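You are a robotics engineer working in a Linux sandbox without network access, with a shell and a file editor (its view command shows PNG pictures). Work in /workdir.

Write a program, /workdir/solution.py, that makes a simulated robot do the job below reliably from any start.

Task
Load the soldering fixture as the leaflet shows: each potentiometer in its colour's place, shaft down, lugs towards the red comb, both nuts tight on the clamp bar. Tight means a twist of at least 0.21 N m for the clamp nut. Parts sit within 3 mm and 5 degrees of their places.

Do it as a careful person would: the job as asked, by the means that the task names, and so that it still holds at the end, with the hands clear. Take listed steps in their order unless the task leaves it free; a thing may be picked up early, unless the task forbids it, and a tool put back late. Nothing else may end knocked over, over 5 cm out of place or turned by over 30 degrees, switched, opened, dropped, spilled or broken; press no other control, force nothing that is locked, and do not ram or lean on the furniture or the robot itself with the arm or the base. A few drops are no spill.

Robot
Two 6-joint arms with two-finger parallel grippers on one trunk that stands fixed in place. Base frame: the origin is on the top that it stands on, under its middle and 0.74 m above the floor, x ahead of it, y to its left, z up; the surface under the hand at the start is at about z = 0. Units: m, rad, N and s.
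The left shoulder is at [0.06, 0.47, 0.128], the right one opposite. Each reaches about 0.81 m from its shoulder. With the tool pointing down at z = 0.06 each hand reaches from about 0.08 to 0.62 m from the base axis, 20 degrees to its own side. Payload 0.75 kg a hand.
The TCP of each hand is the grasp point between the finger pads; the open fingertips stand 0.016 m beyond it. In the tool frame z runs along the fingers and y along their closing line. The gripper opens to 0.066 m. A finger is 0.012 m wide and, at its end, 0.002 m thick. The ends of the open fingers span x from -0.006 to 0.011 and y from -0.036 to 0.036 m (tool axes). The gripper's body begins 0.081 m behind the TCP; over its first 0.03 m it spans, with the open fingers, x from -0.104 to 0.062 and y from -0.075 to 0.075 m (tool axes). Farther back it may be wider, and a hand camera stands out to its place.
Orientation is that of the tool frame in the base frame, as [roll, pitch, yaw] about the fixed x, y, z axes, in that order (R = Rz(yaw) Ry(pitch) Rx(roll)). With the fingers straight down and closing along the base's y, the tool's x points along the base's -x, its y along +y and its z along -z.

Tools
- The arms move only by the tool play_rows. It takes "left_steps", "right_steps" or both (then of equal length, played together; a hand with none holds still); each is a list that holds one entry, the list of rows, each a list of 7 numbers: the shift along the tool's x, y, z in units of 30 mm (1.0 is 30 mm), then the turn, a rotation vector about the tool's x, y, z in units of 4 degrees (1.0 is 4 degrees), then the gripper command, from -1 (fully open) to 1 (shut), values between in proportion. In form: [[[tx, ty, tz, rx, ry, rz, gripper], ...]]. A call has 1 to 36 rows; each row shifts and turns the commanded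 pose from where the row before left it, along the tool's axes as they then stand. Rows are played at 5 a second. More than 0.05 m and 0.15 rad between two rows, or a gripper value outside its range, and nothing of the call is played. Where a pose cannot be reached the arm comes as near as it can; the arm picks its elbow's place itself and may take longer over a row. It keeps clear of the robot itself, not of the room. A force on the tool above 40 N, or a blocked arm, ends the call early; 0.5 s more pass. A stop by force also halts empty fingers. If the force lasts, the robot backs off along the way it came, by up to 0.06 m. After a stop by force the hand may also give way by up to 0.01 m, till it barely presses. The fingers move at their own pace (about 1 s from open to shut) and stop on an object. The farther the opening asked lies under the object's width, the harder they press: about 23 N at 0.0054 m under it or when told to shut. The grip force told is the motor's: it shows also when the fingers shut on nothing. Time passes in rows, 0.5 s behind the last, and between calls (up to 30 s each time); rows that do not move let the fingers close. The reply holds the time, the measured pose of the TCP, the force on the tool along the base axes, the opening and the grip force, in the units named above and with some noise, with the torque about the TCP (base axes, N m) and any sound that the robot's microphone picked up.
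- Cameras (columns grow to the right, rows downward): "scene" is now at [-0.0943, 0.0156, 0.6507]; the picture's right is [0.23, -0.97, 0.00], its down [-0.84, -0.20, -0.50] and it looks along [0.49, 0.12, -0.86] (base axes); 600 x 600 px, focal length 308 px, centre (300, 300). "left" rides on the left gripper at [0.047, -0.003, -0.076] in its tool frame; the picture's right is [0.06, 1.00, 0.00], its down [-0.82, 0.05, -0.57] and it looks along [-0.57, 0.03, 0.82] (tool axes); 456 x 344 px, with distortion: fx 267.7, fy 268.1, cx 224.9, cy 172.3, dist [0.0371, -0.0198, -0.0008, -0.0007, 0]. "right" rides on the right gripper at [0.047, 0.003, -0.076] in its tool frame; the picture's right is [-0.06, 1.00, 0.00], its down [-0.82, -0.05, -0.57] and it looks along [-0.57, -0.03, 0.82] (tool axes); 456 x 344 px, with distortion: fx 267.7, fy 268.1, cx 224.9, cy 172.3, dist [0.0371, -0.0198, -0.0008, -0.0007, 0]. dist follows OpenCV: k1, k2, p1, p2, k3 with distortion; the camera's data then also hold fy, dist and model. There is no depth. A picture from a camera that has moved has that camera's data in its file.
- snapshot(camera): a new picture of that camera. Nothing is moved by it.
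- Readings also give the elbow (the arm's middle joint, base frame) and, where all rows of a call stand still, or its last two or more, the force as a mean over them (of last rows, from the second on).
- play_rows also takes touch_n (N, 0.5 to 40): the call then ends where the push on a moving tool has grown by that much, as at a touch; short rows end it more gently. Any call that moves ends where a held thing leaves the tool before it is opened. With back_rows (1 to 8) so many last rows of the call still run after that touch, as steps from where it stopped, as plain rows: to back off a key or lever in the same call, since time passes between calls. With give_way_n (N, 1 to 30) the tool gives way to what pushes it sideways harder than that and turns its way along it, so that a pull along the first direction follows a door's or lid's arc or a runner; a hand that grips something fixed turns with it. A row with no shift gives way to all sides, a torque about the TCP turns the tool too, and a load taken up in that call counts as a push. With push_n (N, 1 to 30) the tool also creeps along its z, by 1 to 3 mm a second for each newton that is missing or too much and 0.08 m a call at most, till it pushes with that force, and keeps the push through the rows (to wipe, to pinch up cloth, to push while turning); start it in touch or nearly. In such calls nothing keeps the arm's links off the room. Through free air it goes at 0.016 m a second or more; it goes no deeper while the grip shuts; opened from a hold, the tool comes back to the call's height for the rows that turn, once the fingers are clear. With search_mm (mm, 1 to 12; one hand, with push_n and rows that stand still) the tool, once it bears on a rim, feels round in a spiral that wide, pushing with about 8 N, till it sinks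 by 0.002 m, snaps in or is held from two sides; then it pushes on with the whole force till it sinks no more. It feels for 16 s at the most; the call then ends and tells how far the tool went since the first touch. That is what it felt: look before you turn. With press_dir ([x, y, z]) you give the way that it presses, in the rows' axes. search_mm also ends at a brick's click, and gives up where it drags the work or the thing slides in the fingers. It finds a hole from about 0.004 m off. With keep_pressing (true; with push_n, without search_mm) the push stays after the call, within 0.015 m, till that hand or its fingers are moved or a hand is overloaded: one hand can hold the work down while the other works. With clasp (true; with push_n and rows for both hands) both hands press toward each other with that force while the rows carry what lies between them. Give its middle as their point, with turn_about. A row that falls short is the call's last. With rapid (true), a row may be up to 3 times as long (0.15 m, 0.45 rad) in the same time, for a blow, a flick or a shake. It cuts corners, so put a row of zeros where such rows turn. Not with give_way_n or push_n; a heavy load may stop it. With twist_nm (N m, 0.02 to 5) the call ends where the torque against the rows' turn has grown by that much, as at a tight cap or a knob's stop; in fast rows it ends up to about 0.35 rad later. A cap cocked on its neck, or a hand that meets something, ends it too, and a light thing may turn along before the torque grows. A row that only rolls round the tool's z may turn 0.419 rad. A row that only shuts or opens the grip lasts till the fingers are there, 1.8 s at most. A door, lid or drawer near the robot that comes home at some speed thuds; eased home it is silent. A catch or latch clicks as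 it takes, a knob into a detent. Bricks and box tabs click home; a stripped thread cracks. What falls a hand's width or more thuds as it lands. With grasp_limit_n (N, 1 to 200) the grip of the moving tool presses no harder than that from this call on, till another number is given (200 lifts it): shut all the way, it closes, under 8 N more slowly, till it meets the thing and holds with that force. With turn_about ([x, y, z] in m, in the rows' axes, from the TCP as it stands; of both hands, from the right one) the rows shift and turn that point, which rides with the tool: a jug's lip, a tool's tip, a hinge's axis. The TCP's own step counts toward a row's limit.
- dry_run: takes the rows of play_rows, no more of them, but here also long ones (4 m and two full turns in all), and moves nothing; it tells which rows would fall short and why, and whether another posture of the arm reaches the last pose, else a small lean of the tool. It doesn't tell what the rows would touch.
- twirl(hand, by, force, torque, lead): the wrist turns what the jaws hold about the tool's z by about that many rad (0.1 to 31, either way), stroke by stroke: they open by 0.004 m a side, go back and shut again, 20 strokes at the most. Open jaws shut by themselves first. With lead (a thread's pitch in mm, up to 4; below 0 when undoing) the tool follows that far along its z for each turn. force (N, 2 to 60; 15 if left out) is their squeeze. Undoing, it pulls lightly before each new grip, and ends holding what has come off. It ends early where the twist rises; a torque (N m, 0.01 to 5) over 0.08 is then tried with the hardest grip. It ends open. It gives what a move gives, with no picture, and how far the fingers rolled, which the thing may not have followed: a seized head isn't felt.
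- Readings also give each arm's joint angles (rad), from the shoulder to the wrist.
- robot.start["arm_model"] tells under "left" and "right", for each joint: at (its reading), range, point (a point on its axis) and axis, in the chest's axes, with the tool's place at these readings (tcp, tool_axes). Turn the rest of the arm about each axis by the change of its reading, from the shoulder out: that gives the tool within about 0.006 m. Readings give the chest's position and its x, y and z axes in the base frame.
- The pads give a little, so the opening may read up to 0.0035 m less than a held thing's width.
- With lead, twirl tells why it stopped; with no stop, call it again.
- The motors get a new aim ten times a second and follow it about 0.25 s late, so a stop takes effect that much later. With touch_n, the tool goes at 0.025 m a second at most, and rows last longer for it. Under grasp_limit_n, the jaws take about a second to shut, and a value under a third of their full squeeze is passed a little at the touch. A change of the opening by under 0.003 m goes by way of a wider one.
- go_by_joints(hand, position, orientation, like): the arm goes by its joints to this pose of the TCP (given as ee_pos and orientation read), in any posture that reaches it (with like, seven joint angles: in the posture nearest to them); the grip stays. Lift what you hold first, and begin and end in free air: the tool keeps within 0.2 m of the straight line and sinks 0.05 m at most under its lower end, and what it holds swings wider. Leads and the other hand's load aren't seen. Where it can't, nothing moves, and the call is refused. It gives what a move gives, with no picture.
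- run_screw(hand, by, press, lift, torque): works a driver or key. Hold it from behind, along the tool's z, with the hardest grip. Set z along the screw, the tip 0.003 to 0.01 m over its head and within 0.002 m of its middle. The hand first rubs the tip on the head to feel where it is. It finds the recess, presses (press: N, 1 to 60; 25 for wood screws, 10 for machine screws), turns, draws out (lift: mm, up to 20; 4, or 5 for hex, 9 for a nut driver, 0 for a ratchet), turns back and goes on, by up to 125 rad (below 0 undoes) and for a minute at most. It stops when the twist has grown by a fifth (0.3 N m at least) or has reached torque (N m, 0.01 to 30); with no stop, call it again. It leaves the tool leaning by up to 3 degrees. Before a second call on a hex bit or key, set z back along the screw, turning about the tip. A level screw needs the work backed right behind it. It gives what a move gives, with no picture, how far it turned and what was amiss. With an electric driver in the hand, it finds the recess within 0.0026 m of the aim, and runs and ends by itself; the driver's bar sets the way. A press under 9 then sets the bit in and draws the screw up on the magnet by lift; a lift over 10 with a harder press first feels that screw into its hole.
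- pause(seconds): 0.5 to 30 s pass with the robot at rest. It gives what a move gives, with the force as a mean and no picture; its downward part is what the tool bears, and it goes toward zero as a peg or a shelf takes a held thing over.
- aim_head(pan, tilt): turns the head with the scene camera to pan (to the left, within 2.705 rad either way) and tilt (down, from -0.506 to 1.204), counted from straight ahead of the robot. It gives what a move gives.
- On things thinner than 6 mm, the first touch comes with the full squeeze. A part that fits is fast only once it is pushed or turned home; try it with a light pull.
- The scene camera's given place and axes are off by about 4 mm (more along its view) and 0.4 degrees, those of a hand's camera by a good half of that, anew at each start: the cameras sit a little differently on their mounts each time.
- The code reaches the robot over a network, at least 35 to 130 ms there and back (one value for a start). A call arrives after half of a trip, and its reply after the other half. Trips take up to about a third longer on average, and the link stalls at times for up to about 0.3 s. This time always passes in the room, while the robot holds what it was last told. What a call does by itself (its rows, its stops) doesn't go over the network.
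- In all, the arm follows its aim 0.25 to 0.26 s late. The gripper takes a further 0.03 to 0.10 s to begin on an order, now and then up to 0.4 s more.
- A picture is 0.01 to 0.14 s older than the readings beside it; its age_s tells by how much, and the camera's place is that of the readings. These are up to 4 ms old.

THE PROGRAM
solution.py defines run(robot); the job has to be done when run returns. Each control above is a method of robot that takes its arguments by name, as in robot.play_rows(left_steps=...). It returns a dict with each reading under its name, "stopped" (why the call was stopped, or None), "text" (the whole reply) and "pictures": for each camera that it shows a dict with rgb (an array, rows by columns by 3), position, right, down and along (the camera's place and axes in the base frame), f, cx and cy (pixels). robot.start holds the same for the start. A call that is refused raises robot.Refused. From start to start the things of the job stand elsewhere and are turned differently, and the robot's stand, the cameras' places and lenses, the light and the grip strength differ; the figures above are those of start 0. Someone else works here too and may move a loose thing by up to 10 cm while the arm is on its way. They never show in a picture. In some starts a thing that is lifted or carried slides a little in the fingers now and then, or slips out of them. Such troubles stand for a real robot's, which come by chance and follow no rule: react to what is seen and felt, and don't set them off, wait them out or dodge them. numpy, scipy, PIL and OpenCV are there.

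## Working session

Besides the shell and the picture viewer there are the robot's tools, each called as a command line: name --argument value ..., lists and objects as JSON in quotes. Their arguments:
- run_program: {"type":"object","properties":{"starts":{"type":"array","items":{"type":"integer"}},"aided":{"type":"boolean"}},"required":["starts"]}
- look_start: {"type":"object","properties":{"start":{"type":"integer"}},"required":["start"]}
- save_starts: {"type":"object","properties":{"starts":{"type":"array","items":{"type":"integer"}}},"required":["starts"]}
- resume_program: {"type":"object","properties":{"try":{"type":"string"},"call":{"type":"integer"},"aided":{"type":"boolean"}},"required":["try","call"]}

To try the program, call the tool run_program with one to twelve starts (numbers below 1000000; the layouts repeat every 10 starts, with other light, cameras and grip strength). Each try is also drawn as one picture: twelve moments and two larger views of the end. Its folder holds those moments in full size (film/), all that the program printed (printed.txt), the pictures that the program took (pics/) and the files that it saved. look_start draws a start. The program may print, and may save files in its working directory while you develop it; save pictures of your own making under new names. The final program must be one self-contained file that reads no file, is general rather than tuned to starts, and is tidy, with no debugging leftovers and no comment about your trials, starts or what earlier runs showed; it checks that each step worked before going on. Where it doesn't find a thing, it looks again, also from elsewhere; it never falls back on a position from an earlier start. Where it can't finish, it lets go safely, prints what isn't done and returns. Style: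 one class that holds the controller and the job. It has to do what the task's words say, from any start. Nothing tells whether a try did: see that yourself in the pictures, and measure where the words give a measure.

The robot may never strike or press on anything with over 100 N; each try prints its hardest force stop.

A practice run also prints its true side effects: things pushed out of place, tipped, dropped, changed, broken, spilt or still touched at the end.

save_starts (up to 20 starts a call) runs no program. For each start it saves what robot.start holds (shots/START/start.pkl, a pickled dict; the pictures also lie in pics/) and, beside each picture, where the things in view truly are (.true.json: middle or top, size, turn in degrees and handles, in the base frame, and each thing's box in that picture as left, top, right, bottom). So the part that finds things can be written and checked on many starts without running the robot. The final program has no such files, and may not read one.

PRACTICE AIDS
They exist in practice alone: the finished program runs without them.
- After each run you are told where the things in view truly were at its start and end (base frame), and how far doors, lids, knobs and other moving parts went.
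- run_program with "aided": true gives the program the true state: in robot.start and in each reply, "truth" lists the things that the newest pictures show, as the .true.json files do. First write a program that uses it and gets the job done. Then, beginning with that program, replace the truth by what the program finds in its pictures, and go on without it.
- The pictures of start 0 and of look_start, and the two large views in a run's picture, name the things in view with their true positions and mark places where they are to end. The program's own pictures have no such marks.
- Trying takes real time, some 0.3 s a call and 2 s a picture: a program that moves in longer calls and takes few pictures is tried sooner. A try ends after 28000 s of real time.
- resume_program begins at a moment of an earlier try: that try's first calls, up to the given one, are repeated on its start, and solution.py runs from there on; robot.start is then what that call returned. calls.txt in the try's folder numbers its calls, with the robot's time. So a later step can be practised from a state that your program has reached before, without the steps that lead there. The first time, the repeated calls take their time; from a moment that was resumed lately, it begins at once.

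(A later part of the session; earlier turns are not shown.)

View /workdir/runs/043_start53/film.png

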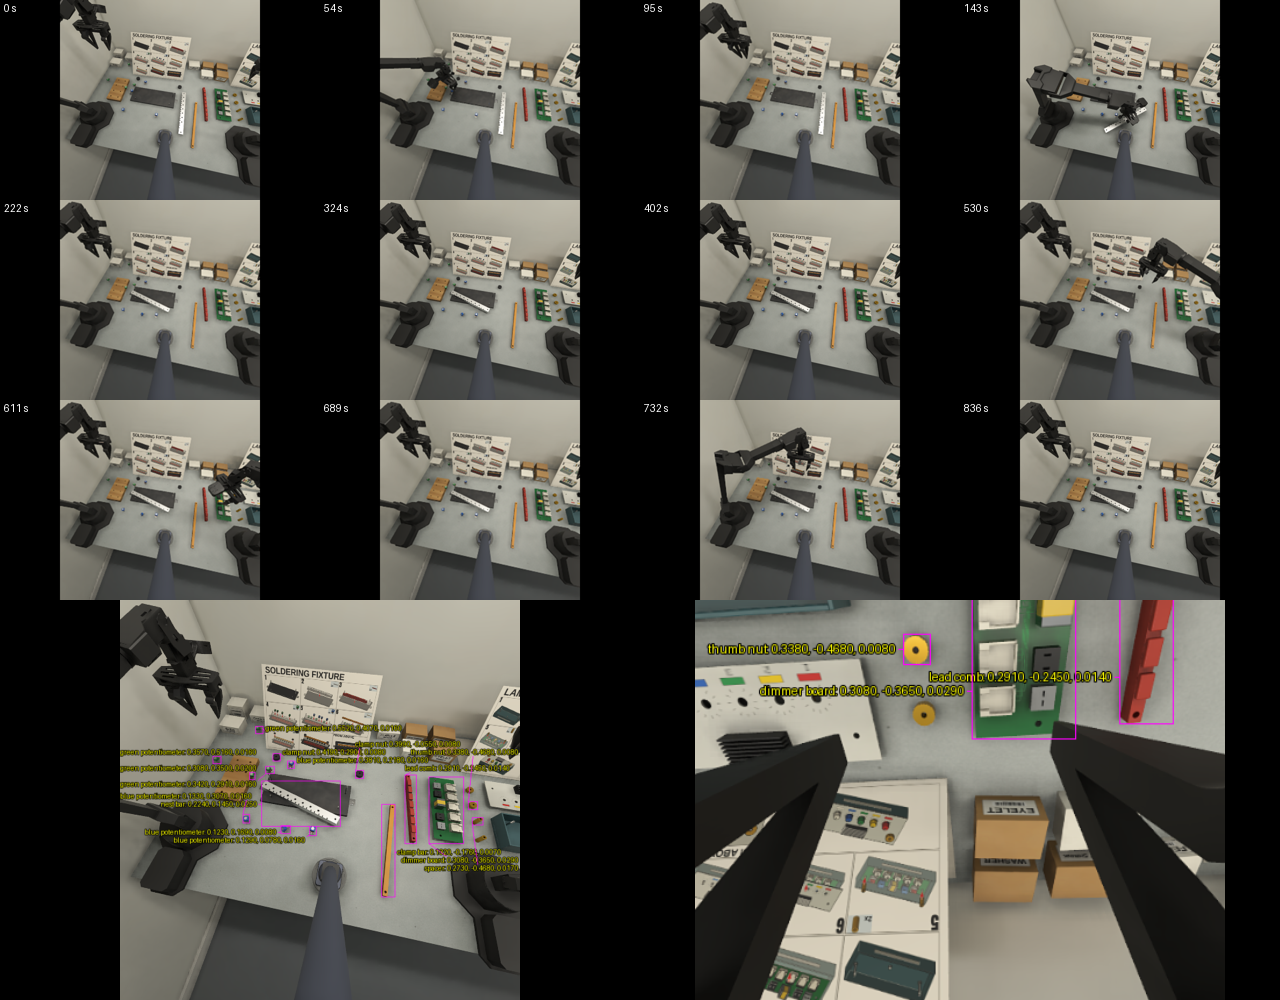

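```bash
cd /workdir && grep -n "" runs/043_start58/out.txt | sed -n '1,75p' | cut -c1-200 | tail -45; echo; grep -n "" runs/043_start53/out.txt | grep -B22 -A3 "heard: thud" | cut -c1-200; cat dev.py
```

```text
31:[13 25s] CHECKPOINT advance 0 13
32:[13 25s]   route right 0.018000000000000002 2 [ 330. -420.  280.] [ 0.14 -0.27  1.68  0.05  1.74  0.11] 0.1
33:[14 29s]   glide r 16  dq [-6.26  3.   -2.07 -0.46  3.21 -9.02] miss mm [ 0.41 -1.77 -0.2 ] F [0.9, 0.5, -1.1]
34:[14 29s]   route left 0.018000000000000002 2 [284.01 309.24 244.3 ] [-0.53 -0.13  1.69 -0.13  1.81 -0.55] 0.0
35:[15 31s]   glide l 6  dq [-1.34 -2.97  2.26  0.44 -2.19 -6.35] miss mm [-0.48 -0.06  0.13] F [0.2, 1.1, 0.7]
36:[16 31s]   fit 16 ['left'] {'plate': 0.92, 'rack': 1.0} dl 3.53 5.42 1.60 -0.30 -0.60 -1.21
37:[16 31s]   route left 0.018000000000000002 2 [272.85 351.83 154.01] [-0.31 -0.39  2.23 -0.27  1.24  1.36] 0.0
38:[17 36s]   glide l 17  dq [-0.02 -0.21  1.13  1.64 -1.31 -0.89] miss mm [ 0.02  0.32 -0.35] F [3.7, -0.4, 0.6]
39:[18 36s]   fit 17 ['left'] {'plate': 1.0, 'rack': 0.91, 'clamp': 0.26, 'comb': 0.61, 'nest': 0.6, 'nut 9': 0.79, 'nut 10': 0.73} dl 3.33 1.96 -0.80 0.05 -0.84 -0.43
40:[18 36s]   route left 0.018000000000000002 2 [287.95 299.29 134.33] [-0.57 -0.02  1.94 -0.14  1.46 -0.51] 0.1
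41:[19 40s]   glide l 16  dq [ 3.01 -5.7   5.91  0.48 -5.38  9.6 ] miss mm [-0.02  1.18 -0.02] F [-2.3, 2.8, -0.9]
42:[20 40s]   fit 18 ['left'] {'plate': 0.81, 'rack': 1.0} dl 1.11 -1.11 -0.19 -0.06 -0.18 -0.01
43:[20 40s]   route left 0.018000000000000002 2 [227.64  15.33 132.83] [-1.31  0.34  1.48  0.28  1.1  -0.86] 0.0
44:[21 43s]   glide l 10  dq [  2.57  -1.02  -0.44 -11.26  -0.21   4.17] miss mm [-0.68 -0.07  0.14] F [-1.1, 4.3, -0.8]
45:[22 43s]   fit 19 ['left'] {'plate': 1.0, 'clamp': 0.98, 'comb': 0.93, 'nest': 0.98} dl -2.07 -0.59 3.99 -0.54 0.20 0.16
46:[22 43s] CHECKPOINT advance 0 22
47:[22 43s] plan nest 262.71 -109.02 -0.01 0.01 -0.00 -1.31 right grasp -5.52 0.00 20.57 177.27 -0.00 31.26 spot 98.00 26.00 0.00 -0.00 -0.00 -100.00 1.7
48:[22 43s]   route left 0.018000000000000002 2 [330. 420. 280.] [-0.21 -0.25  1.66  0.    1.73 -0.19] 0.1
49:[23 48s]   glide l 14  dq [-7.24 -0.03  2.31  5.78 -1.58 -6.68] miss mm [-0.22 -0.86 -0.67] F [3.6, -1.2, 1.4]
50:[24 50s]   grip right 0.039 0.0389 0.1
51:[24 50s]   route right 0.018000000000000002 3 [ 257.19 -108.9    48.56] [ 1.2   0.24  1.92 -0.37  0.92 -1.69] 0.6
52:[25 57s]   glide r 29  dq [ 3.52 -2.77 -0.75  0.16 -2.81  5.49] miss mm [-1.06  1.71  1.31] F [-0.6, 1.0, 1.9]
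53:[27 57s]   fit 20 ['right', 'scene'] {'plate': 1.0, 'clamp': 1.0, 'nest': 0.95, 'rack': 0.99, 'comb': 0.95, 'nut 9': 1.0, 'nut 10': 1.0} dr 0.79 -0.61 0.53 -0.16 0.03 -0.05
54:[28 58s]   glide r 1  dq [ 1.34  2.82 -4.33  1.93  2.07 -5.4 ] miss mm [-0.34  1.12 -0.08] F [-0.3, 0.4, 1.5]
55:[29 60s]   glide r 4  dq [-2.55 -2.9   1.61  2.88 -4.84 -2.26] miss mm [0.45 0.2  0.62] F [-0.5, 0.0, 1.6]
56:[30 61s]   glide r 1  dq [-0.39 -0.16  1.22 -3.01 -1.77  3.99] miss mm [ 0.42 -0.16 -0.09] F [0.6, -0.2, 1.7]
57:[30 61s]  settled 0.41 0.27 0.17 0.15 -0.13 0.09
58:[31 62s]   grip right 0 0.0277 33.2
59:[32 64s]   glide r 5  dq [-0.69  7.61 -9.3   2.73  1.2   5.18] miss mm [ 0.75  2.21 -0.68] F [0.4, 1.1, -7.9]
60:[32 64s]   route right 0.018000000000000002 3 [98.98 31.57 49.65] [1.46 0.86 0.85 0.08 1.79 0.04] 0.5
61:[34 73s]   glide r 36  dq [ 3.36 -5.06 -0.93 -2.9  -1.62 -5.47] miss mm [-1.02  0.98  2.59] F [-1.0, -8.1, -5.0]
62:[36 73s]   fit 21 ['right', 'scene'] {'plate': 0.94, 'nest': 0.87, 'nut 10': 0.88, 'rack': 1.0, 'clamp': 0.98, 'comb': 0.98, 'nut 9': 1.0} dr 0.02 -0.24 0.23 -0.03 0.00 0.08 | in hand -0.31 -0.19 -
63:[37 75s]   glide r 5  dq [ 0.28 -2.44  0.82 -2.27 -7.26  2.63] miss mm [0.43 1.37 0.53] F [0.1, 1.5, -2.2]
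64:[38 76s]   glide r 1  dq [-0.66  5.97 -5.89 -1.74 -1.06  2.16] miss mm [ 0.77  0.99 -1.7 ] F [-0.4, -3.5, -3.9]
65:[38 76s]  settled -0.82 0.55 -1.77 0.14 0.17 -0.13
66:[39 77s]   glide r 1 touch dq [ 2.24  0.03 -4.19 -2.05  1.69 -2.08] miss mm [-0.64  0.78  1.03] F [0.0, 2.3, -2.0]
67:[39 77s]  touched nest -0.71 -0.72 1.01 0.06 0.15 0.27 z -0.2 push -2.0
68:[39 77s] release nest 0.00 0.00 -0.19 0.06 0.15 0.27
69:[40 78s]   grip right 0.039 0.0387 0.1
70:[41 80s]   glide r 5  dq [ 0.78  2.08  4.97 -0.34  5.08  3.64] miss mm [-0.51 -2.25 -1.82] F [-0.4, -0.4, -3.0]
71:[41 80s] plan nest 97.42 26.82 0.00 -0.00 -0.00 -100.00 left grasp -5.52 0.00 20.57 177.27 -0.00 31.26 seat 0.2
72:[41 80s]   route right 0.018000000000000002 3 [ 330. -420.  280.] [ 0.13 -0.27  1.68  0.05  1.74  0.11] 0.4
73:[42 85s]   glide r 19  dq [-2.38  5.7   2.91 -1.    8.85 -3.93] miss mm [-1.21 -1.05 -2.39] F [2.4, 0.7, 0.7]
74:[43 87s]   grip left 0.039 0.0389 0.1
75:[43 87s]   route left 0.018000000000000002 3 [98.38 32.26 48.57] [-1.43  0.25  1.91 -0.18  0.66 -2.68] 1.7

96:[57 123s]   fit 29 ['right', 'scene'] {'nest': 0.95, 'plate': 1.0, 'rack': 0.97, 'clamp': 0.99, 'comb': 0.93, 'nut 9': 1.0, 'nut 10': 1.0} dr -0.10 -0.26 0.53 0.01 -0.01 0.00 | in hand -0.71 -0.10 
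97:[58 125s]   glide r 5  dq [-2.15 -1.3  -3.3   3.86  6.15 -4.57] miss mm [ 0.33 -0.08  1.54] F [0.9, 1.1, -3.4]
98:[59 126s]   glide r 1  dq [-0.1   0.44  5.47  1.05 -8.06 -0.99] miss mm [-0.16 -0.17 -1.71] F [0.7, 1.6, -2.4]
99:[59 126s]  settled -0.69 0.13 -1.63 -0.03 -0.28 0.03
100:[60 127s]   glide r 1 touch dq [ 0.61 -1.08 -4.28  1.93  2.69  0.13] miss mm [-0.55  1.01  1.7 ] F [0.0, -6.3, -2.5]
101:[60 127s]  touched nest 1.20 -0.24 1.69 -0.04 -0.18 -0.02 z 0.5 push -2.5
102:[60 127s] release nest 0.00 0.00 0.49 -0.04 -0.18 -0.02
103:[61 128s]   grip right 0.039 0.0387 0.1
104:[62 130s]   glide r 5  dq [ 1.62  0.21  4.19 -2.38  5.95  1.32] miss mm [-0.58 -2.42 -1.31] F [-0.3, 0.2, -3.1]
105:[62 130s] plan nest 121.41 15.07 0.00 0.00 0.00 130.00 left grasp -2.60 0.00 22.00 -180.00 0.00 0.00 seat 0.3
106:[62 130s]   route right 0.018000000000000002 3 [ 330. -420.  280.] [ 0.2  -0.3   1.71 -0.05  1.68  0.09] 0.7
107:[63 136s]   glide r 23  dq [ 2.84 -0.94  9.59 -1.21 -0.86 -2.09] miss mm [-1.48  0.24 -2.58] F [3.2, 0.4, 0.8]
108:[63 136s]   route left 0.018000000000000002 3 [123.08  13.08  50.  ] [-1.44  0.49  1.48  0.03  1.2  -0.62] 0.5
109:[64 142s]   glide l 19  dq [ 1.82  0.59 -3.36 -2.64  2.72 -0.39] miss mm [ 0.43 -0.41  0.66] F [1.1, -0.7, 1.9]
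110:[65 143s]   grip left 0.039 0.0394 0.1
111:[67 143s]   fit 30 ['left', 'scene'] {'plate': 1.0, 'clamp': 1.0, 'nest': 0.97, 'comb': 0.98, 'nut 9': 1.0, 'nut 10': 1.0} dl 0.13 0.12 0.02 0.03 0.03 0.00
112:[68 145s]   glide l 5  dq [ 2.08  1.55 -4.64 -2.44  5.75  4.83] miss mm [ 0.57 -0.15  0.52] F [0.2, -0.9, 1.8]
113:[69 146s]   glide l 1  dq [-0.91  1.84 -1.78  3.09  2.63 -0.62] miss mm [ 0.11  0.14 -0.39] F [1.2, -0.3, 1.4]
114:[69 146s]  settled 0.03 0.23 0.39 0.01 0.19 0.12
115:[70 147s]   grip left 0 0.0277 33.1
116:[71 150s]   glide l 5  dq [-0.55  3.6  -4.37 -1.04 -5.43  0.33] miss mm [-0.14 -2.21 -0.49] F [-0.3, 0.4, -7.8]
117:[71 150s]   route left 0.018000000000000002 3 [302.53 139.68 102.43] [-0.95  0.26  1.65  0.03  1.25 -2.58] 1.5
118:   !! play_rows ['t: 160.5', 'heard: thud', 'stopped in row 9 (left hand): the held thing left the tool; the commanded pose is now the measured one']
119:trouble: the left arm stopped: stopped in row 9 (left hand): the held thing left the tool; the commanded pose is now the measured one
120:[73 160s] CHECKPOINT recover 73
121:[75 163s]   grip left 0.025 0.025 0.0

# ---------------------------------------------------------------- development only
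import pickle, time, os, traceback, functools
np.set_printoptions(precision=2, suppress=True, linewidth=200)
class Recorder:
    def __init__(self, robot, start=None, calls=0):
        self._r = robot; self.log = []; self.start = start or robot.start; self.Refused = robot.Refused; self.calls = calls; self.t = 0; self.last = robot.start
    def __getattr__(self, name):
        f = getattr(self._r, name)
        def call(**k):
            self.calls += 1
            try: r = f(**k)
            except self.Refused as e:
                self.log.append((name, k, {'refused': str(e)})); print('REFUSED', name, e); raise
            self.t = r.get('t', self.t)
            if 't' in r: self.last = r
            if r.get('stopped') or name == 'twirl' or 'sound' in r.get('text', '') or 'heard' in r.get('text', ''):
                print('   !!', name, [l for l in r['text'].splitlines() if not l.startswith(('left_', 'right_', 'chest', 'head', 'left joints', 'right joints'))])
            self.log.append((name, k, r)); return r
        return call
    def save(self):
        pickle.dump((self.start, self.log), open('log.pkl', 'wb'))
def overlay(L, view, sc=2):
    im = cv2.resize((255*(view.rgb.clip(0,255)/255)**0.7).astype(np.uint8)[...,::-1], None, fx=sc, fy=sc, interpolation=cv2.INTER_CUBIC)
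    for e in L.edges:
        if e.view is view:
            for i, p in enumerate(e.pixel):
                ok = e.trust[i] > 0.2 and abs(e.miss[i]) < e.rough[i]
                cv2.circle(im, tuple(np.int32(((p+.5)*sc-.5)*16).tolist()), 12, (0,255,0) if ok else (0,0,255), -1, cv2.LINE_AA, 4)
    return im
def mm(T): 
    t = twist_of(T); return ' '.join(f'{v:.2f}' for v in np.r_[t[:3]*1e3, t[3:]/DEG])
class Dev(FixtureLoader):
    fits = 0
    def say(self, *a): print(f'[{self.robot.calls} {self.robot.t:.0f}s]', *a, flush=True)
    def view(self, camera):
        v = super().view(camera); v.call = self.robot.calls; return v
    def fit(self, views, names, *s):
        before = {h: self.tool(h) for h in SIDE}; loc = {n: self.local_pose(n) for n in names if self.things[n].hand}
        m = super().fit(views, names, *s); self.fits += 1
        cams = [v.camera for v in views]
        self.say('  fit', self.fits, cams, {k: round(float(x), 2) for k, x in m.items()},
                 *[f'd{h[0]} {mm(inverse(before[h]) @ self.tool(h))}' for h in SIDE if h in cams],
                 *[f'| in hand {mm(inverse(p) @ self.local_pose(n))}' for n, p in loc.items() if 'finger' not in n])
        for v in views: cv2.imwrite(f'f{self.fits:03d}_{v.camera}.jpg', overlay(self, v), [cv2.IMWRITE_JPEG_QUALITY, 88])
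        return m
    def glide(self, hand, path, touching=False):
        super().glide(hand, path, touching)
        self.say('  glide', hand[0], len(path), 'touch' if touching else '', 'dq', (self.arms[hand].q - path[-1])*1e3, 'miss mm', ((self.tool(hand) - self.tool(hand, path[-1]))[:3, 3])*1e3, 'F', self.robot.last[hand + '_wrist_force'])
    def settle(self, hand, key, goal, tolerance):
        r = super().settle(hand, key, goal, tolerance); self.say(' settled', mm(inverse(goal) @ self.tool(hand) @ key)); return r
    def line(self, hand, pose, pace=0.012, touching=False):
        super().line(hand, pose, pace, touching); n = self.load_of(hand)
        if touching and n: self.say(' touched', n, mm(inverse(pose @ self.local_pose(n)) @ self.pose(n)), 'z', round(self.pose(n)[2, 3]*1e3, 1), 'push', self.arms[hand].push)
    def release(self, name, pose):
        self.say('release', name, mm(inverse(pose) @ self.pose(name))); super().release(name, pose)
    def grip(self, hand, opening):
        super().grip(hand, opening); self.say('  grip', hand, opening, self.arms[hand].opening, self.robot.last[hand + '_grip_force'])
    def plan(self, name, step, skip=()):
        t = time.time(); m = super().plan(name, step, skip)
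        if m is None or skip: self.say('plan', name, skip, bool(m), round(time.time() - t, 1)); return m
        self.say('plan', name, mm(self.pose(name)), m.hand, 'grasp', mm(m.grasp.pose), 'seat' if m.spot is None else 'spot ' + mm(m.spot), round(time.time() - t, 1)); return m
    def route(self, hand, goal, margin, scatter):
        t = time.time(); r = super().route(hand, goal, margin, scatter)
        self.say('  route', hand, margin, r and len(r), self.tool(hand, goal)[:3, 3]*1e3, goal, round(time.time() - t, 1)); return r
    def checkpoint(self, tag):
        d = {k: v for k, v in self.__dict__.items() if k not in ('robot', 'shapes', 'surface', 'edges')}
        pickle.dump((self.robot.start, self.robot.calls, d), open(f'cp_{self.robot.calls}.pkl', 'wb')); self.say('CHECKPOINT', tag, self.robot.calls)
    def advance(self):
        self.checkpoint('advance %d' % sum(s.done for s in self.todo)); self.robot.save(); super().advance()
    def recover(self):
        self.checkpoint('recover'); self.robot.save(); super().recover()
    def find_fixture(self):
        if 'plate' not in self.things: super().find_fixture()
    def blocker(self, name, step):
        r = super().blocker(name, step); self.say('BLOCKER', name, r); return r
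    def catch_thread(self):
        r = super().catch_thread(); self.say('CATCH', r); return r
    def feel_stroke(self):
        n = len(self.robot.log); r = super().feel_stroke()
        self.say('STROKE', r, ' '.join('%.2f/%.1f' % (x['left_wrist_torque'][2], x['left_opening']*1e3) for _, _, x in self.robot.log[n:])); return r
    def sits(self, name, step, seat):
        r = super().sits(name, step, seat); self.say('SITS', name, r, mm(inverse(self.pose(step.base) @ seat) @ self.pose(name))); return r
    def survey(self):
        super().survey(); self.say('SURVEY', {n: (self.pose(n)[:3, 3]*1e3).round().tolist() for n, t in self.things.items() if not t.seated})
    def identify(self, views, name):
        r = super().identify(views, name); self.say('identify', name, r, mm(self.pose(name))); return r
def revive(robot, path):
    start, calls, d = pickle.load(open(path, 'rb')); R = Recorder(robot, start, calls); L = Dev(R); L.__dict__.update(d); return L
def run(robot):
    import sys, contextlib
    with open('out.txt', 'w') as f, contextlib.redirect_stdout(f):
        L = revive(robot, RESUME(robot) if callable(RESUME) else RESUME) if RESUME else Dev(Recorder(robot))
        try: experiment(L)
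        except Exception: print(traceback.format_exc())
        L.robot.save()
    print(''.join(l[:110].rstrip() + '\n' for l in open('out.txt') if l.startswith(('trouble', 'Not done', 'The fix', 'Traceback', 'REFUSED', 'FAULT')))[-700:])
```

```bash
cd /workdir && for s in 54 55; do python story.py 043_start$s | grep -v "leaflet \['new" | uniq -c | head -40 | cut -c1-200; done; grep -h STROKE runs/043_start5[1245679]/out.txt runs/043_start60/out.txt | grep True | cut -c1-100 | awk '{print}' | tail -40; cat src/10_shapes.py
```

```text
      1 == 043_start54
      1     trouble: the nest part has been moved
      1 [30 63s] nest [146, 38]->[432, -125]
      1 [166 303s] identify green 3 True [343. 353.  32.] tilt 180
      1 [194 365s] identify green 3 True [412. 363.  32.] tilt 180
      1 [213 405s] identify green 3 True [376. 371.   8.] tilt 90
      1     trouble: the green part has shifted in the fingers
      1 [238 465s] green 12 ['new']->[79, 149]  ; green 3 gone [376, 371]  ; blue 7 gone [328, 330]
      1 [297 566s] identify green 12 True [102. 136.   8.] tilt 90
      1     The fixture is loaded and both nuts are tight.
      1 == 043_start55
      1     trouble: a potentiometer was not where it had been seen
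      1 [28 53s] green 11 ['new']->[395, 309]  ; green 2 gone [350, 301]
      1 [238 347s] identify green 11 True [429. 317.   8.] tilt 90
      1 [261 396s] identify green 11 True [ 69. 178.   8.] tilt 90
      1     !! play_rows ['t: 787.9', 'stopped in row 1 (right hand): the held thing left the tool; the commanded pose is now the measured one
      1     trouble: the right arm stopped: stopped in row 1 (right hand): the held thing left the tool; the commanded pose is now the measure
      1 [510 797s] clamp [182, -22]->[332, -148]
      1     !! play_rows ['t: 869.8', 'stopped in row 8 (left hand): the held thing left the tool; the commanded pose is now the measured one'
      1     trouble: the left arm stopped: stopped in row 8 (left hand): the held thing left the tool; the commanded pose is now the measured 
      1     !! play_rows ['t: 904.9', 'stopped in row 1 (left hand): the held thing left the tool; the commanded pose is now the measured one'
      1     trouble: the left arm stopped: stopped in row 1 (left hand): the held thing left the tool; the commanded pose is now the measured 
      1     !! play_rows ['t: 946.7', 'stopped in row 1 (left hand): the held thing left the tool; the commanded pose is now the measured one'
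      1     trouble: the left arm stopped: stopped in row 1 (left hand): the held thing left the tool; the commanded pose is now the measured 
      1     The fixture is loaded and both nuts are tight.
[607 1001s] STROKE True 0.03/27.2 0.03/27.0 0.05/27.0 0.06/27.0 0.04/27.0 0.03/27.0 0.05/27.0 0.07/2
[669 1068s] STROKE True 0.01/28.8 0.09/28.8 0.11/28.8 0.10/28.8 0.09/28.8 0.10/28.8 0.10/28.8 0.09/2
[682 1085s] STROKE True 0.13/28.0 0.21/26.7 0.42/27.4
[693 1103s] STROKE True 0.45/28.1
[618 1040s] STROKE True 0.03/27.0 0.04/27.0 0.04/27.0 0.05/27.0 0.05/27.0 0.04/27.0 0.04/27.0 0.08/2
[678 1101s] STROKE True 0.09/27.7 0.09/27.7 0.08/27.7 0.12/27.7 0.11/27.7 0.13/27.7 0.15/27.7 0.17/2
[691 1118s] STROKE True 0.30/27.0 0.55/27.7
[700 1133s] STROKE True 0.54/27.0
[654 1109s] STROKE True 0.03/26.8 0.05/26.8 0.03/26.8 0.02/26.8 0.05/26.8 0.02/26.8 0.07/26.8 0.01/2
[713 1170s] STROKE True 0.09/26.8 0.09/26.8 0.12/26.8 0.11/26.8 0.12/26.8 0.10/26.8 0.15/26.8 0.13/2
[726 1186s] STROKE True 0.25/28.8 0.21/27.0 0.60/27.2
[740 1208s] STROKE True 0.78/27.0
[821 1278s] STROKE True 0.00/27.6 -0.01/27.6 0.02/27.4 0.06/27.4 0.05/27.1 0.01/27.1 0.01/27.1 0.05/
[887 1346s] STROKE True 0.03/27.1 0.12/27.1 0.12/27.1 0.06/27.1 0.10/27.1 0.10/27.1 0.10/27.1 0.13/2
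[899 1363s] STROKE True 0.18/28.8 0.20/26.9 0.51/27.6
[909 1380s] STROKE True 0.26/26.9 0.58/27.8
[589 981s] STROKE True 0.06/27.0 0.05/27.0 0.06/27.0 0.03/27.0 0.01/27.0 0.04/27.0 0.02/27.0 0.08/27
[652 1048s] STROKE True 0.08/28.8 0.08/28.8 0.10/28.8 0.11/28.8 0.11/28.8 0.13/28.8 0.16/28.8 0.14/2
[663 1063s] STROKE True 0.37/27.0 0.46/28.2
[673 1081s] STROKE True 0.51/28.2
[643 1126s] STROKE True 0.05/26.9 0.02/26.9 0.02/26.9 0.03/26.9 0.01/26.9 0.01/26.9 0.03/26.9 0.04/2
[708 1195s] STROKE True 0.07/26.9 0.12/26.9 0.11/26.9 0.15/26.9 0.14/26.9 0.19/26.9 0.17/26.9 0.24/2
[720 1211s] STROKE True 0.29/26.9 0.51/28.1
[732 1230s] STROKE True 0.25/28.9 0.15/27.1 0.55/27.9
[591 985s] STROKE True 0.04/27.0 0.09/27.0 0.07/27.0 0.07/27.0 0.02/27.0 0.05/27.0 0.04/27.0 0.05/27
[655 1051s] STROKE True 0.10/27.0 0.10/27.0 0.09/27.0 0.09/27.0 0.14/27.0 0.14/27.0 0.16/27.0 0.19/2
[670 1071s] STROKE True 0.35/27.0 0.50/28.4
[682 1090s] STROKE True 0.23/29.0 0.00/28.1 0.54/27.0
[659 1108s] STROKE True 0.01/27.2 0.03/27.0 0.02/27.0 0.04/27.0 0.04/27.0 0.09/27.0 0.04/27.0 0.06/2
[722 1172s] STROKE True 0.15/27.8 0.17/27.8 0.21/27.8 0.21/27.8 0.21/27.8 0.20/27.8 0.20/27.8 0.23/2
[732 1186s] STROKE True 0.16/27.0 0.46/28.0
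[745 1206s] STROKE True 0.24/27.0 0.41/27.8
def box(x, y, z, bevel=0.0):
    """Corner points of a box given by its three spans, its edges rounded by `bevel`."""
    corners = np.array([(a, b, c) for a in x for b in y for c in z], float)
    if not bevel:
        return corners
    outward = np.sign(corners - corners.mean(axis=0))
    arcs = unit(np.array([(a, b, c) for a in (0, 1) for b in (0, 1) for c in (0, 1)][1:], float))
    return (corners[:, None] + bevel * outward[:, None] * (arcs - 1)).reshape(-1, 3)


def cylinder(x, y, z, diameter):
    angles = np.arange(24) * np.pi / 12
    return np.array([(x + diameter / 2 * np.cos(a), y + diameter / 2 * np.sin(a), h) for a in angles for h in z])


def disc(x, y, z, diameter):
    return cylinder(x, y, (z - 0.01, z + 0.01), diameter)


def bulk(boxes, spacing=4):
    """A body for clearance checks: its boxes (given as low and high corner in mm) and points along their edges."""
    boxes = np.array(boxes, float)
    cloud = [np.roll((value, a, b), axis) for low, high in boxes for axis in range(3)
             for value in np.linspace(low[axis], high[axis], int((high - low)[axis] / spacing) + 2)
             for a in (low[axis - 2], high[axis - 2]) for b in (low[axis - 1], high[axis - 1])]
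    return SimpleNamespace(boxes=boxes * MM, cloud=np.unique(cloud, axis=0) * MM)


def shape(solids, marks=(), unseen=(), above=-np.inf, spacing=4):
    """A part's bulk with samples of its edges. Solids and marks are (points in mm, tone) and convex."""
    samples, tones, owners = [], [], []
    for index, (points, tone) in enumerate([*solids, *marks]):
        hull = ConvexHull(points)
        normals = hull.equations[:, :3]
        for face, (corners, neighbours) in enumerate(zip(hull.simplices, hull.neighbors)):
            for opposite, other in enumerate(neighbours):
                a, b = points[np.delete(corners, opposite)] * MM
                if other > face and normals[face] @ normals[other] < 0.9999 and max(a[2], b[2]) > above:
                    count = int(np.ceil(np.linalg.norm(b - a) / MM))
                    samples += [(a + (b - a) * (k + 0.5) / count, (b - a) / count, normals[face], normals[other])
                                for k in range(count)]
                    tones += [tone] * count
                    owners += [index if index < len(solids) else -1] * count
    model = bulk([(p.min(axis=0), p.max(axis=0)) for p in [points for points, _ in solids] + list(unseen)], spacing)
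    model.at, model.along, model.face_a, model.face_b = np.array(samples).transpose(1, 0, 2)
    model.tone, model.owner, model.rank = np.array(tones), np.array(owners), np.arange(len(tones)) * 0.618034 % 1
    return model


def part_shapes():
    posts = [x + s * 8.8 for x in PLACES_X for s in ENDS]
    shapes = {
        "plate": shape([(box((-160, 160), (-87.5, 36.5), (0, PLATE_TOP)), "dark")],
                       unseen=[cylinder(s * STUD_X, 0, (PLATE_TOP, STUD_TOP), 6) for s in ENDS]
                       + [cylinder(s * PIN_X, PIN_Y, (PLATE_TOP, PIN_TOP), 6) for s in ENDS]
                       + [box((-182, 182), (-37.5, -13.5), (0, 6))]),
        "nest": shape([], [(disc(x, 0, NEST_TOP, 7.2), "dark") for x in PLACES_X[:-1]]
                      + [(disc(s * STUD_X, 0, NEST_TOP, 6.4), "dark") for s in ENDS]
                      + [(box((x - 1.5, x + 1.5), (-13.5, -9.5), (NEST_TOP, 25)), "dark") for x in posts],
                      unseen=[box((-153, 153), (-14, 14), (0, NEST_TOP))]),
        "comb": shape([(box((-133, 133), (-7, 7), (0, 22)), "red")]
                      + [(box((x - 12.5, x + 12.5), (-7, 7), (20, 28), 1), "red") for x in PLACES_X[1:] - 15.5],
                      [(disc(s * PIN_X, 0, 22, 6.6), "dark") for s in ENDS], spacing=6),
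        "clamp": shape([(box((-153, 153), (-7, 7), (0, CLAMP_TOP)), "orange")],
                       [(disc(s * STUD_X, 0, CLAMP_TOP, 6.7), "dark") for s in ENDS]),
        "nut": shape([(cylinder(0, 0, (3.5, 15), 29.4), "dark")], [(disc(0, 0, 15, 6.4), "dark")],
                     unseen=[cylinder(0, 0, (0, 3.5), 16)]),
        "rack": shape([(box((-52, 52), (-100, 100), (0, 24)), "wood")]),
        "leaflet": shape([(box((-213, 213), (0, 3), (0, 302)), "pale")], spacing=12),
    }
    for colour in COLOURS:
        shapes[colour] = shape([(box((-8, 8), (-8, 8), (SHAFT, POT_TOP), 1.5), colour)],
                               [(disc(0, 0, POT_TOP, 10), "not " + colour)],
                               unseen=[cylinder(0, 0, (0, SHAFT), 6), box((-6.5, 6.5), (-20, -8), (20, 21.5))])
    for s in ENDS:
        corners = [(2.6 + x * (5.2 + 0.2 * up), s * y, 16 - up)
                   for x in ENDS for up in (0, 36) for y in (0.04 * up, 0.5 + 0.44 * up)]
        shapes[f"finger{s}"] = shape([(np.array(corners), "dark")], above=0)
    return shapes


@lru_cache
def gripper_bulk(opening):
    """The fingers, rails, camera, bracket and wrist in the tool frame, for an opening in mm."""
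    steps = (0, 4, 9, 14, 21, 30, 41, 54, 70, 97)
    fingers = [np.sort([(-2.8 - 0.2 * up, s * opening / 2, 16 - up),
                        (8 + 0.2 * up, s * (opening / 2 + min(1.5 + 0.43 * up, 34)), 16 - start)], axis=0)
               for s in ENDS for start, up in zip(steps, steps[1:])]
    return bulk(fingers + [((-32, -75, -108), (32, 75, -79)), ((25, -28, -115), (65, 28, -62)),
                           ((-106, -32, -170), (0, 32, -79)), ((-45, -45, -240), (45, 45, -105))], 400)


@lru_cache
def grasps(kind):
    """Ways to hold a part: the tool's pose in the part's frame, the point pinched, the width there, and a cost."""
    leans = (0, 10, -10, 20, -20, 30, -30, 40, -40)
    ways, holds = product((0, 180), leans), [(11 if kind == "clamp" else 13, 9, 0)]
    if kind == "nut":
        ways, holds = product(range(0, 360, 30), leans), [(12, 9, 0)]
    if kind in COLOURS:
        ways = [*product(range(0, 360, 90), (*range(-170, 190, 10), -45, 45)), *product(range(45, 360, 90), leans)]
        holds = [(27.5, 11.5, 0), (28, 14, 1), (24, 14, 1.2)]
    found = []
    for (heading, lean), (height, depth, cost) in product(ways, holds):
        over_lugs, cornerwise = kind in COLOURS and heading % 180 != 90, kind in COLOURS and heading % 90 > 0
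        height += 2.5 * over_lugs * np.sin(lean * DEG) ** 2
        pinch = tool_down((0, 0, height * MM), heading * DEG, lean * DEG)
        pose = pinch @ shift(0 if kind == "nut" else -2.6 * MM, 0, -depth * MM)
        if over_lugs:
            if apply(pose, box((-2.8, 8), (0, 0), (-20, 16)) * MM)[:, 2].min() < 22.5 * MM:
                continue
            cost += 0.7 + 4 * cornerwise
        found.append(SimpleNamespace(pose=pose, pinch=pinch, cornerwise=cornerwise, cost=cost))
    return found


def pot_rests():
    """The turns in which a potentiometer stays on a level surface; in the last it barely does."""
    return [spin(y=s * np.pi / 2) for s in ENDS] + [spin(x=tilt * DEG) for tilt in (0, 50, -90, 180, 130)]


def pot_surface():
    """Points on a potentiometer with their normals, areas and looks: body, disc, lug board, shaft or lug."""
    grid = np.arange(-7, 8, 2)
    patches = []
    for s, a, b in product(ENDS, grid, grid):
        patches.append(((a, b, 26 + 6 * s), (0, 0, s), 4, 0 if np.hypot(a, b) > 4 + s else 2 - s))
        if abs(b) < 6:
            patches += [((8 * s, a, 26 + b), (s, 0, 0), 4, 0), ((a, 8 * s, 26 + b), (0, s, 0), 4, 0)]
    for s, x, y in product(ENDS, (-5, -2.5, 0, 2.5, 5), (-9.1, -10.7, -12.5, -14.5, -16.3, -19.5)):
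        on_board = y > -13 and (x % 5 or y != -10.7)
        if on_board or x % 5 == 0:
            patches.append(((x, y, 20.7 + 0.7 * s), (0, 0, s), 5, 2 if on_board else 4))
    patches += [((x, -13, 20.7), (0, -1, 0), 7, 2) for x in (-5, -2.5, 0, 2.5, 5)]
    for angle, z in product(np.arange(8) * np.pi / 4, range(1, SHAFT, 2)):
        patches.append(((3 * np.cos(angle), 3 * np.sin(angle), z), (np.cos(angle), np.sin(angle), 0), 4.7, 3))
    points, normals, areas, looks = map(np.array, zip(*patches))
    return SimpleNamespace(points=points * MM - BODY, normals=normals, areas=areas * MM ** 2, looks=looks)


def tone_of(rgb, tone):
    """A value that is about one higher on a surface of this tone than beside it."""
    red, green, blue = rgb[..., 0], rgb[..., 1], rgb[..., 2]
    if tone.startswith("not "):
        return -tone_of(rgb, tone[4:])
    if tone == "blue":
        return 2 * (blue - red) / (blue + red + 20)
    if tone == "green":
        return 3.5 * (2 * green - red - blue) / (2 * green + red + blue + 40)
    if tone == "red":
        return 2 * (red - green) / (red + green + 20)
    if tone == "orange":
        return 1.8 * (red - blue) / (red + blue + 20)
    if tone == "wood":
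        return 3 * (red - blue) / (red + blue + 20)
    if tone == "pale":
        return np.log(red + 8)
    return -1.6 * np.log((red + green + blue) / 3 + 8)


def crossings(starts, ends, boxes):
    """Where each line, counted from 0 at its start to 1 at its end, enters each box."""
    step = (ends - starts)[:, None]
    step = np.where(np.abs(step) < 1e-9, 1e-9, step)
    low, high = (boxes[:, 0] - starts) / step, (boxes[:, 1] - starts) / step
    enter, leave = np.minimum(low, high).max(axis=2), np.maximum(low, high).min(axis=2)
    return np.where((enter < leave) & (leave > 0), enter, np.inf)


def least_distance(points, boxes):
    """Between points and boxes that are given along matching axes; below zero inside."""
    outside = np.maximum(boxes[..., 0, :] - points, points - boxes[..., 1, :])
    deepest = outside.max(axis=-1)
    return np.where(deepest > 0, np.linalg.norm(np.maximum(outside, 0), axis=-1), deepest)


def merged(bodies):
    """Many (pose, bulk) as one cloud and one list of boxes, for `distance`."""
    return SimpleNamespace(cloud=np.vstack([apply(pose, body.cloud) for pose, body in bodies]),
                           to_local=np.array([inverse(pose)[:3] for pose, body in bodies for _ in body.boxes]),
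                           boxes=np.vstack([body.boxes for _, body in bodies]))


def distance(pose, body, others, limit=0.03):
    """The gap between a bulk at a pose and merged bodies, up to a limit."""
    low, high = body.boxes[:, 0].min(axis=0), body.boxes[:, 1].max(axis=0)
    points = apply(inverse(pose), others.cloud)
    points = points[np.all((points > low - limit) & (points < high + limit), axis=1)]
    centre = others.to_local @ pose @ np.r_[(low + high) / 2, 1]
    near = least_distance(centre, others.boxes) < np.linalg.norm(high - low) / 2 + limit
    relative = others.to_local[near] @ pose
    own = body.cloud @ relative[:, :, :3].transpose(0, 2, 1) + relative[:, None, :, 3]
    return min(least_distance(points[:, None], body.boxes).min(initial=limit),
               least_distance(own, others.boxes[near, None]).min(initial=limit))
```

```bash
cd /workdir && grep -n "" runs/043_start58/out.txt | sed -n '75,135p' | cut -c1-250; echo; grep -n "" runs/043_start55/out.txt | grep -B7 -A2 "left the tool" | grep -v "^.*trouble" | cut -c1-200 | head -60
```

```text
75:[43 87s]   route left 0.018000000000000002 3 [98.38 32.26 48.57] [-1.43  0.25  1.91 -0.18  0.66 -2.68] 1.7
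76:[44 95s]   glide l 32  dq [-1.79 -2.69  5.43  3.28 -3.31 -9.89] miss mm [-0.47  1.11 -0.37] F [0.2, -1.3, 1.8]
77:[46 95s]   fit 22 ['left', 'scene'] {'nest': 0.94, 'nut 10': 0.86, 'plate': 1.0, 'clamp': 0.98, 'comb': 0.98} dl 1.36 -0.13 0.49 -0.17 0.02 0.03
78:[47 98s]   glide l 5  dq [-0.76 -0.29 -4.07 -5.8   8.15  4.  ] miss mm [-1.21 -0.25  0.95] F [0.0, -0.2, 2.7]
79:[48 99s]   glide l 1  dq [ 0.23  2.72  1.42  3.59 -1.08 -0.37] miss mm [ 0.42  0.73 -1.63] F [-0.6, 0.5, 1.2]
80:[49 100s]   glide l 1  dq [-0.45  0.5   3.48 -4.24 -7.84  4.76] miss mm [-0.39 -0.22 -0.72] F [-0.5, 3.2, -0.5]
81:[50 101s]   glide l 1  dq [ 0.28 -0.11 -4.    0.16  4.25  2.06] miss mm [ 0.11 -0.7   0.99] F [0.2, 3.5, 0.0]
82:[51 101s]   glide l 1  dq [-0.03 -1.23 -2.69  2.57  1.17 -0.82] miss mm [ 0.36 -0.83  1.25] F [0.3, 2.0, 0.3]
83:[52 102s]   glide l 1  dq [-0.42  0.02 -2.4   2.48  4.75 -2.54] miss mm [-0.06  0.04  0.39] F [0.4, 2.8, -0.3]
84:[52 102s]  settled 0.19 -0.00 -0.38 -0.27 -1.28 0.02
85:[53 103s]   grip left 0 0.0277 33.0
86:[54 105s]   glide l 5  dq [  0.85  11.21 -12.74  -1.82  -0.02   3.57] miss mm [ 0.67 -3.6  -1.  ] F [-1.0, -1.4, -8.1]
87:[54 105s]   route left 0.018000000000000002 None [296.91 143.29 102.11] [-0.85  0.1   1.91 -0.27  0.9  -2.25] 0.8
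88:[54 105s]   route left 0.009000000000000001 3 [296.91 143.29 102.11] [-0.85  0.1   1.91 -0.27  0.9  -2.25] 1.3
89:[55 111s]   glide l 16  dq [-6.12 -1.87  0.05 10.23  0.59 -5.84] miss mm [-1.08 -0.26  0.34] F [3.2, -4.7, -5.3]
90:[55 111s]   route right 0.018000000000000002 2 [275.69 -46.86 140.96] [1.08 0.1  1.84 0.01 0.7  0.04] 0.2
91:[56 115s]   glide r 12  dq [ 1.57 -4.09  6.66  0.31 -1.03  0.85] miss mm [-1.48 -1.19 -0.52] F [0.7, 0.0, 1.8]
92:[57 116s]   grip right 0.066 0.0658 0.1
93:[60 116s]   fit 23 ['left', 'right', 'scene'] {'plate': 1.0, 'nest': 0.95, 'rack': 1.0, 'clamp': 1.0, 'comb': 0.98, 'nut 9': 1.0, 'nut 10': 1.0} dl 0.15 -0.35 0.35 -0.19 -0.28 -0.08 dr 0.96 0.72 1.04 -0.00 -0.05 -0.02 | in hand 0.08 -0.09 -0.05 0.
94:[61 118s]   glide l 4  dq [ -0.1  -12.03  -5.64   0.73  -1.32  -0.  ] miss mm [ 1.7  -1.7   6.77] F [-0.1, 0.1, 1.1]
95:[64 118s]   fit 24 ['left', 'right', 'scene'] {'plate': 0.97, 'nest': 0.08, 'rack': 0.92, 'clamp': 1.0, 'comb': 0.98, 'nut 9': 1.0, 'nut 10': 1.0} dl -0.24 -0.02 0.16 0.01 0.03 -0.02 dr -0.08 -0.03 0.20 0.05 0.01 -0.04 | in hand -0.00 0.01 -0.01 0
96:[64 118s]   fit 25 ['left', 'right', 'scene'] {'nest': 0.15} dl 0.00 0.00 0.00 0.00 0.00 0.00 dr 0.00 0.00 0.00 0.00 0.00 0.00 | in hand 0.00 0.00 0.00 0.00 0.00 0.00
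97:trouble: the nest part has shifted in the fingers
98:[64 118s] CHECKPOINT recover 64
99:[66 122s]   grip left 0.025 0.0251 0.1
100:[67 124s]   route right 0.018000000000000002 2 [ 330. -420.  280.] [ 0.13 -0.27  1.67  0.05  1.74  0.11] 0.0
101:[68 127s]   glide r 12  dq [ 1.03 -2.69  6.11  3.96 -4.47 -4.84] miss mm [-0.6   0.98 -1.07] F [1.3, 0.0, -1.9]
102:[68 127s]   route left 0.018000000000000002 2 [330. 420. 280.] [-0.21 -0.25  1.66 -0.    1.73 -0.19] 0.1
103:[69 131s]   glide l 18  dq [ 5.68  5.73 11.15 -5.29 -1.89  0.77] miss mm [-0.35  0.63 -4.89] F [1.4, -0.9, -2.1]
104:[70 131s]   fit 26 ['scene'] {'plate': 0.98, 'rack': 1.0, 'clamp': 0.98, 'comb': 0.98, 'nut 9': 1.0, 'nut 10': 1.0}
105:[70 131s]   fit 27 ['scene'] {'clamp': 0.98}
106:[70 131s]   fit 28 ['scene'] {'comb': 0.99}
107:[70 131s]   fit 29 ['scene'] {'nest': 0.22}
108:[70 131s] SURVEY {'plate': [297.0, 138.0, -0.0], 'leaflet': [488.0, 142.0, -7.0], 'rack': [286.0, 413.0, -0.0], 'clamp': [292.0, -166.0, -0.0], 'comb': [340.0, -219.0, 0.0], 'green 1': [429.0, 187.0, 0.0], 'green 2': [371.0, 322.0, 0.0], 'green 3
109:[70 131s] CHECKPOINT advance 0 70
110:[71 131s]   fit 30 ['scene'] {'plate': 0.98, 'rack': 1.0, 'clamp': 0.98, 'comb': 0.98, 'nut 9': 1.0, 'nut 10': 1.0}
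111:[71 131s]   fit 31 ['scene'] {'clamp': 0.98}
112:[71 131s]   fit 32 ['scene'] {'comb': 0.98}
113:[71 131s]   fit 33 ['scene'] {'nest': 0.19}
114:[71 131s] SURVEY {'plate': [297.0, 138.0, -0.0], 'leaflet': [488.0, 142.0, -7.0], 'rack': [286.0, 413.0, -0.0], 'clamp': [292.0, -166.0, -0.0], 'comb': [341.0, -219.0, 0.0], 'green 1': [429.0, 187.0, 0.0], 'green 2': [370.0, 322.0, 0.0], 'green 3
115:[71 131s]   route left 0.018000000000000002 2 [228.17 156.46 201.59] [-1.08  0.02  1.64  0.    1.49 -0.54] 0.0
116:[72 144s]   glide l 10  dq [ 2.27 -1.12  0.62  0.97  3.13  0.3 ] miss mm [0.49 1.23 0.22] F [-1.5, 3.6, -0.8]
117:[73 145s]   grip left 0.066 0.0658 0.0
118:[74 145s]   fit 34 ['left'] {'plate': 0.96, 'clamp': 0.95, 'comb': 0.95, 'nut 10': 1.0} dl 0.46 0.15 -0.57 -0.03 0.02 0.00
119:[74 145s]   route left 0.018000000000000002 2 [327.74 326.71 201.58] [-0.51 -0.16  1.83  0.    1.47  0.04] 0.0
120:[75 151s]   glide l 7  dq [-1.81  2.78  6.35 -2.44 -4.82  1.09] miss mm [-0.77 -0.77 -2.76] F [2.8, -1.8, 1.8]
121:[76 151s]   fit 35 ['left'] {'plate': 0.8, 'rack': 0.73} dl 0.12 -0.14 -0.28 -0.01 0.02 0.07
122:[76 151s]   fit 36 ['left'] {'nest': 0.2} dl 0.00 0.00 0.00 0.00 0.00 0.00
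123:[76 151s]   route left 0.018000000000000002 2 [261.98 439.69 201.57] [-0.18 -0.5   2.13  0.    1.51 -0.16] 0.0
124:[77 156s]   glide l 7  dq [ 3.56 -1.17  1.74 -0.09 -0.79  3.06] miss mm [-0.17  0.77 -0.28] F [2.8, -0.5, 0.7]
125:[78 156s]   fit 37 ['left'] {'plate': 0.99, 'rack': 0.99} dl -0.05 -0.14 0.02 -0.12 0.01 0.00
126:[78 156s]   fit 38 ['left'] {'nest': 0.09} dl 0.00 0.00 0.00 0.00 0.00 0.00
127:[78 156s]   route left 0.018000000000000002 2 [207.67 309.34 194.33] [-0.59 -0.17  1.96 -0.29  1.79 -0.57] 0.0
128:[79 161s]   glide l 7  dq [ 4.5  -5.72 -5.07  3.9   1.17  3.18] miss mm [1.62 1.01 2.22] F [-3.2, 1.5, -2.0]
129:[80 161s]   fit 39 ['left'] {'plate': 0.84, 'rack': 0.94, 'nut 9': 0.77} dl 0.07 0.36 0.15 0.01 0.10 -0.09
130:[80 161s]   fit 40 ['left'] {'nest': 0.14} dl 0.00 0.00 0.00 0.00 0.00 0.00
131:[80 161s]   route left 0.018000000000000002 2 [ 62.72 139.21 201.57] [-1.55 -0.07  1.74  0.    1.48 -1.53] 0.0
132:[81 167s]   glide l 10  dq [ 2.07  0.87 -2.06 -7.41  2.38 -0.47] miss mm [-0.77 -0.08  0.32] F [0.2, 3.3, -0.3]
133:[82 167s]   fit 41 ['left'] {'plate': 0.47} dl 0.00 0.00 0.00 0.00 0.00 0.00
134:[82 167s]   fit 42 ['left'] {'nest': 0.12} dl 0.00 0.00 0.00 0.00 0.00 0.00
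135:[82 167s]   route left 0.018000000000000002 2 [388.42  69.49 201.58] [-0.89  0.69  0.6   0.    1.85 -1.92] 0.1

733:[499 782s]   glide r 1  dq [-0.15 -0.11  3.85 -2.49  0.48  3.33] miss mm [-0.59 -1.44 -0.91] F [0.6, 0.9, 1.2]
734:[500 782s]   glide r 1  dq [ 1.73 -0.12  4.12  4.26  1.15  4.13] miss mm [-2.2  -0.38 -0.98] F [-2.9, -3.6, -0.2]
735:[501 784s]   glide r 1  dq [-1.05  0.35 -0.46  4.16  1.68 -6.9 ] miss mm [-0.33  0.01 -0.03] F [-3.3, -2.7, 0.3]
736:[501 784s]  settled 0.41 0.01 -0.10 0.42 0.29 -0.19
737:[502 785s]   grip right 0 0.0132 32.9
738:[503 786s]   glide r 5  dq [-0.48  2.86  5.74 -3.48 -3.74 -4.1 ] miss mm [-0.32 -1.64 -2.7 ] F [0.2, -0.6, -2.8]
739:[503 786s]   route right 0.018000000000000002 3 [180.63 -19.63  50.2 ] [ 1.31  0.46  1.52  0.04  1.14 -0.79] 1.2
740:   !! play_rows ['t: 787.9', 'stopped in row 1 (right hand): the held thing left the tool; the commanded pose is now the measured one']
742:[504 788s] CHECKPOINT recover 504
743:[506 791s]   grip right 0.025 0.025 0.1
--
799:[542 862s]   glide l 1  dq [ 0.02  0.09 -1.87 -2.73  1.98 -1.95] miss mm [-0.51 -0.14  0.45] F [-0.5, 4.9, 0.6]
800:[543 863s]   glide l 1  dq [-0.34 -1.2  -1.28  4.03 -4.09 -0.42] miss mm [ 0.71 -1.25  0.93] F [-0.6, 1.0, 0.8]
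801:[544 864s]   glide l 1  dq [ 0.19  3.79 -2.09 -3.73  5.25  0.2 ] miss mm [-0.7   0.85 -1.34] F [-1.3, 6.7, -1.0]
802:[544 864s]  settled 0.10 -1.11 1.35 0.17 0.81 -0.02
803:[545 865s]   grip left 0 0.0132 33.2
804:[546 867s]   glide l 5  dq [ -0.36  -3.18  11.72  -0.53 -10.58   0.93] miss mm [-0.34  0.57 -1.78] F [-0.2, 0.3, -3.4]
805:[546 867s]   route left 0.018000000000000002 3 [352.23 133.48  99.32] [-0.78  0.24  1.69 -0.23  1.06 -2.33] 0.5
806:   !! play_rows ['t: 869.8', 'stopped in row 8 (left hand): the held thing left the tool; the commanded pose is now the measured one']
808:[547 870s] CHECKPOINT recover 547
809:[549 873s]   grip left 0.025 0.025 0.1
--
839:[564 899s]   glide l 5  dq [ 0.48 -0.02 -3.81  5.04  4.39 -4.9 ] miss mm [ 1.07 -0.14  0.94] F [0.0, -1.5, 1.2]
840:[565 900s]   glide l 1  dq [ 0.18  0.88 -2.78  6.46  3.65 -6.97] miss mm [1.11 0.17 0.15] F [0.7, -0.4, 0.8]
841:[566 901s]   glide l 1  dq [ 0.46  0.09  1.41 -1.39 -0.4  -1.84] miss mm [-0.05  0.36 -0.43] F [0.6, -0.9, 1.6]
842:[566 901s]  settled 0.28 -0.20 0.07 0.13 -0.08 -0.19
843:[567 902s]   grip left 0 0.0132 33.0
844:[568 904s]   glide l 5  dq [ 0.57 -3.68  9.79  1.72 -8.79  0.63] miss mm [ 0.54  1.05 -0.91] F [-0.4, -0.3, -1.8]
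845:[568 904s]   route left 0.018000000000000002 3 [352.19 129.96  99.73] [-0.89  0.43  1.41  0.03  1.44 -2.53] 0.7
846:   !! play_rows ['t: 904.9', 'stopped in row 1 (left hand): the held thing left the tool; the commanded pose is now the measured one']
848:[569 905s] CHECKPOINT recover 569
849:[571 908s]   grip left 0.025 0.025 0.1
--
882:[590 940s]   glide l 1  dq [-0.73  0.69  1.13 -3.95 -2.99 -2.51] miss mm [-1.08 -0.31 -0.68] F [0.1, -2.0, 1.7]
883:[591 941s]   glide l 1  dq [ 0.34  1.31 -4.84  1.43  3.8   2.36] miss mm [ 0.51 -0.51  0.69] F [-1.1, 5.3, -0.7]
884:[592 942s]   glide l 1  dq [-0.11  5.65 -5.29  2.67  4.51 -7.62] miss mm [ 0.46 -0.04 -1.41] F [-1.4, 5.1, 0.3]
885:[592 942s]  settled -0.17 -0.43 1.41 -0.07 -0.83 -0.38
886:[593 943s]   grip left 0 0.0132 33.0
887:[594 945s]   glide l 5  dq [ 0.27 -1.99  5.04  2.46 -3.16 -0.42] miss mm [ 0.53  0.71 -0.42] F [1.0, 0.1, -2.2]
888:[594 945s]   route left 0.018000000000000002 3 [352.16 127.16  99.45] [-0.84  0.33  1.54 -0.09  1.24  0.69] 0.7
889:   !! play_rows ['t: 946.7', 'stopped in row 1 (left hand): the held thing left the tool; the commanded pose is now the measured one']
891:[595 947s] CHECKPOINT recover 595
892:[597 950s]   grip left 0.025 0.025 0.0
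```

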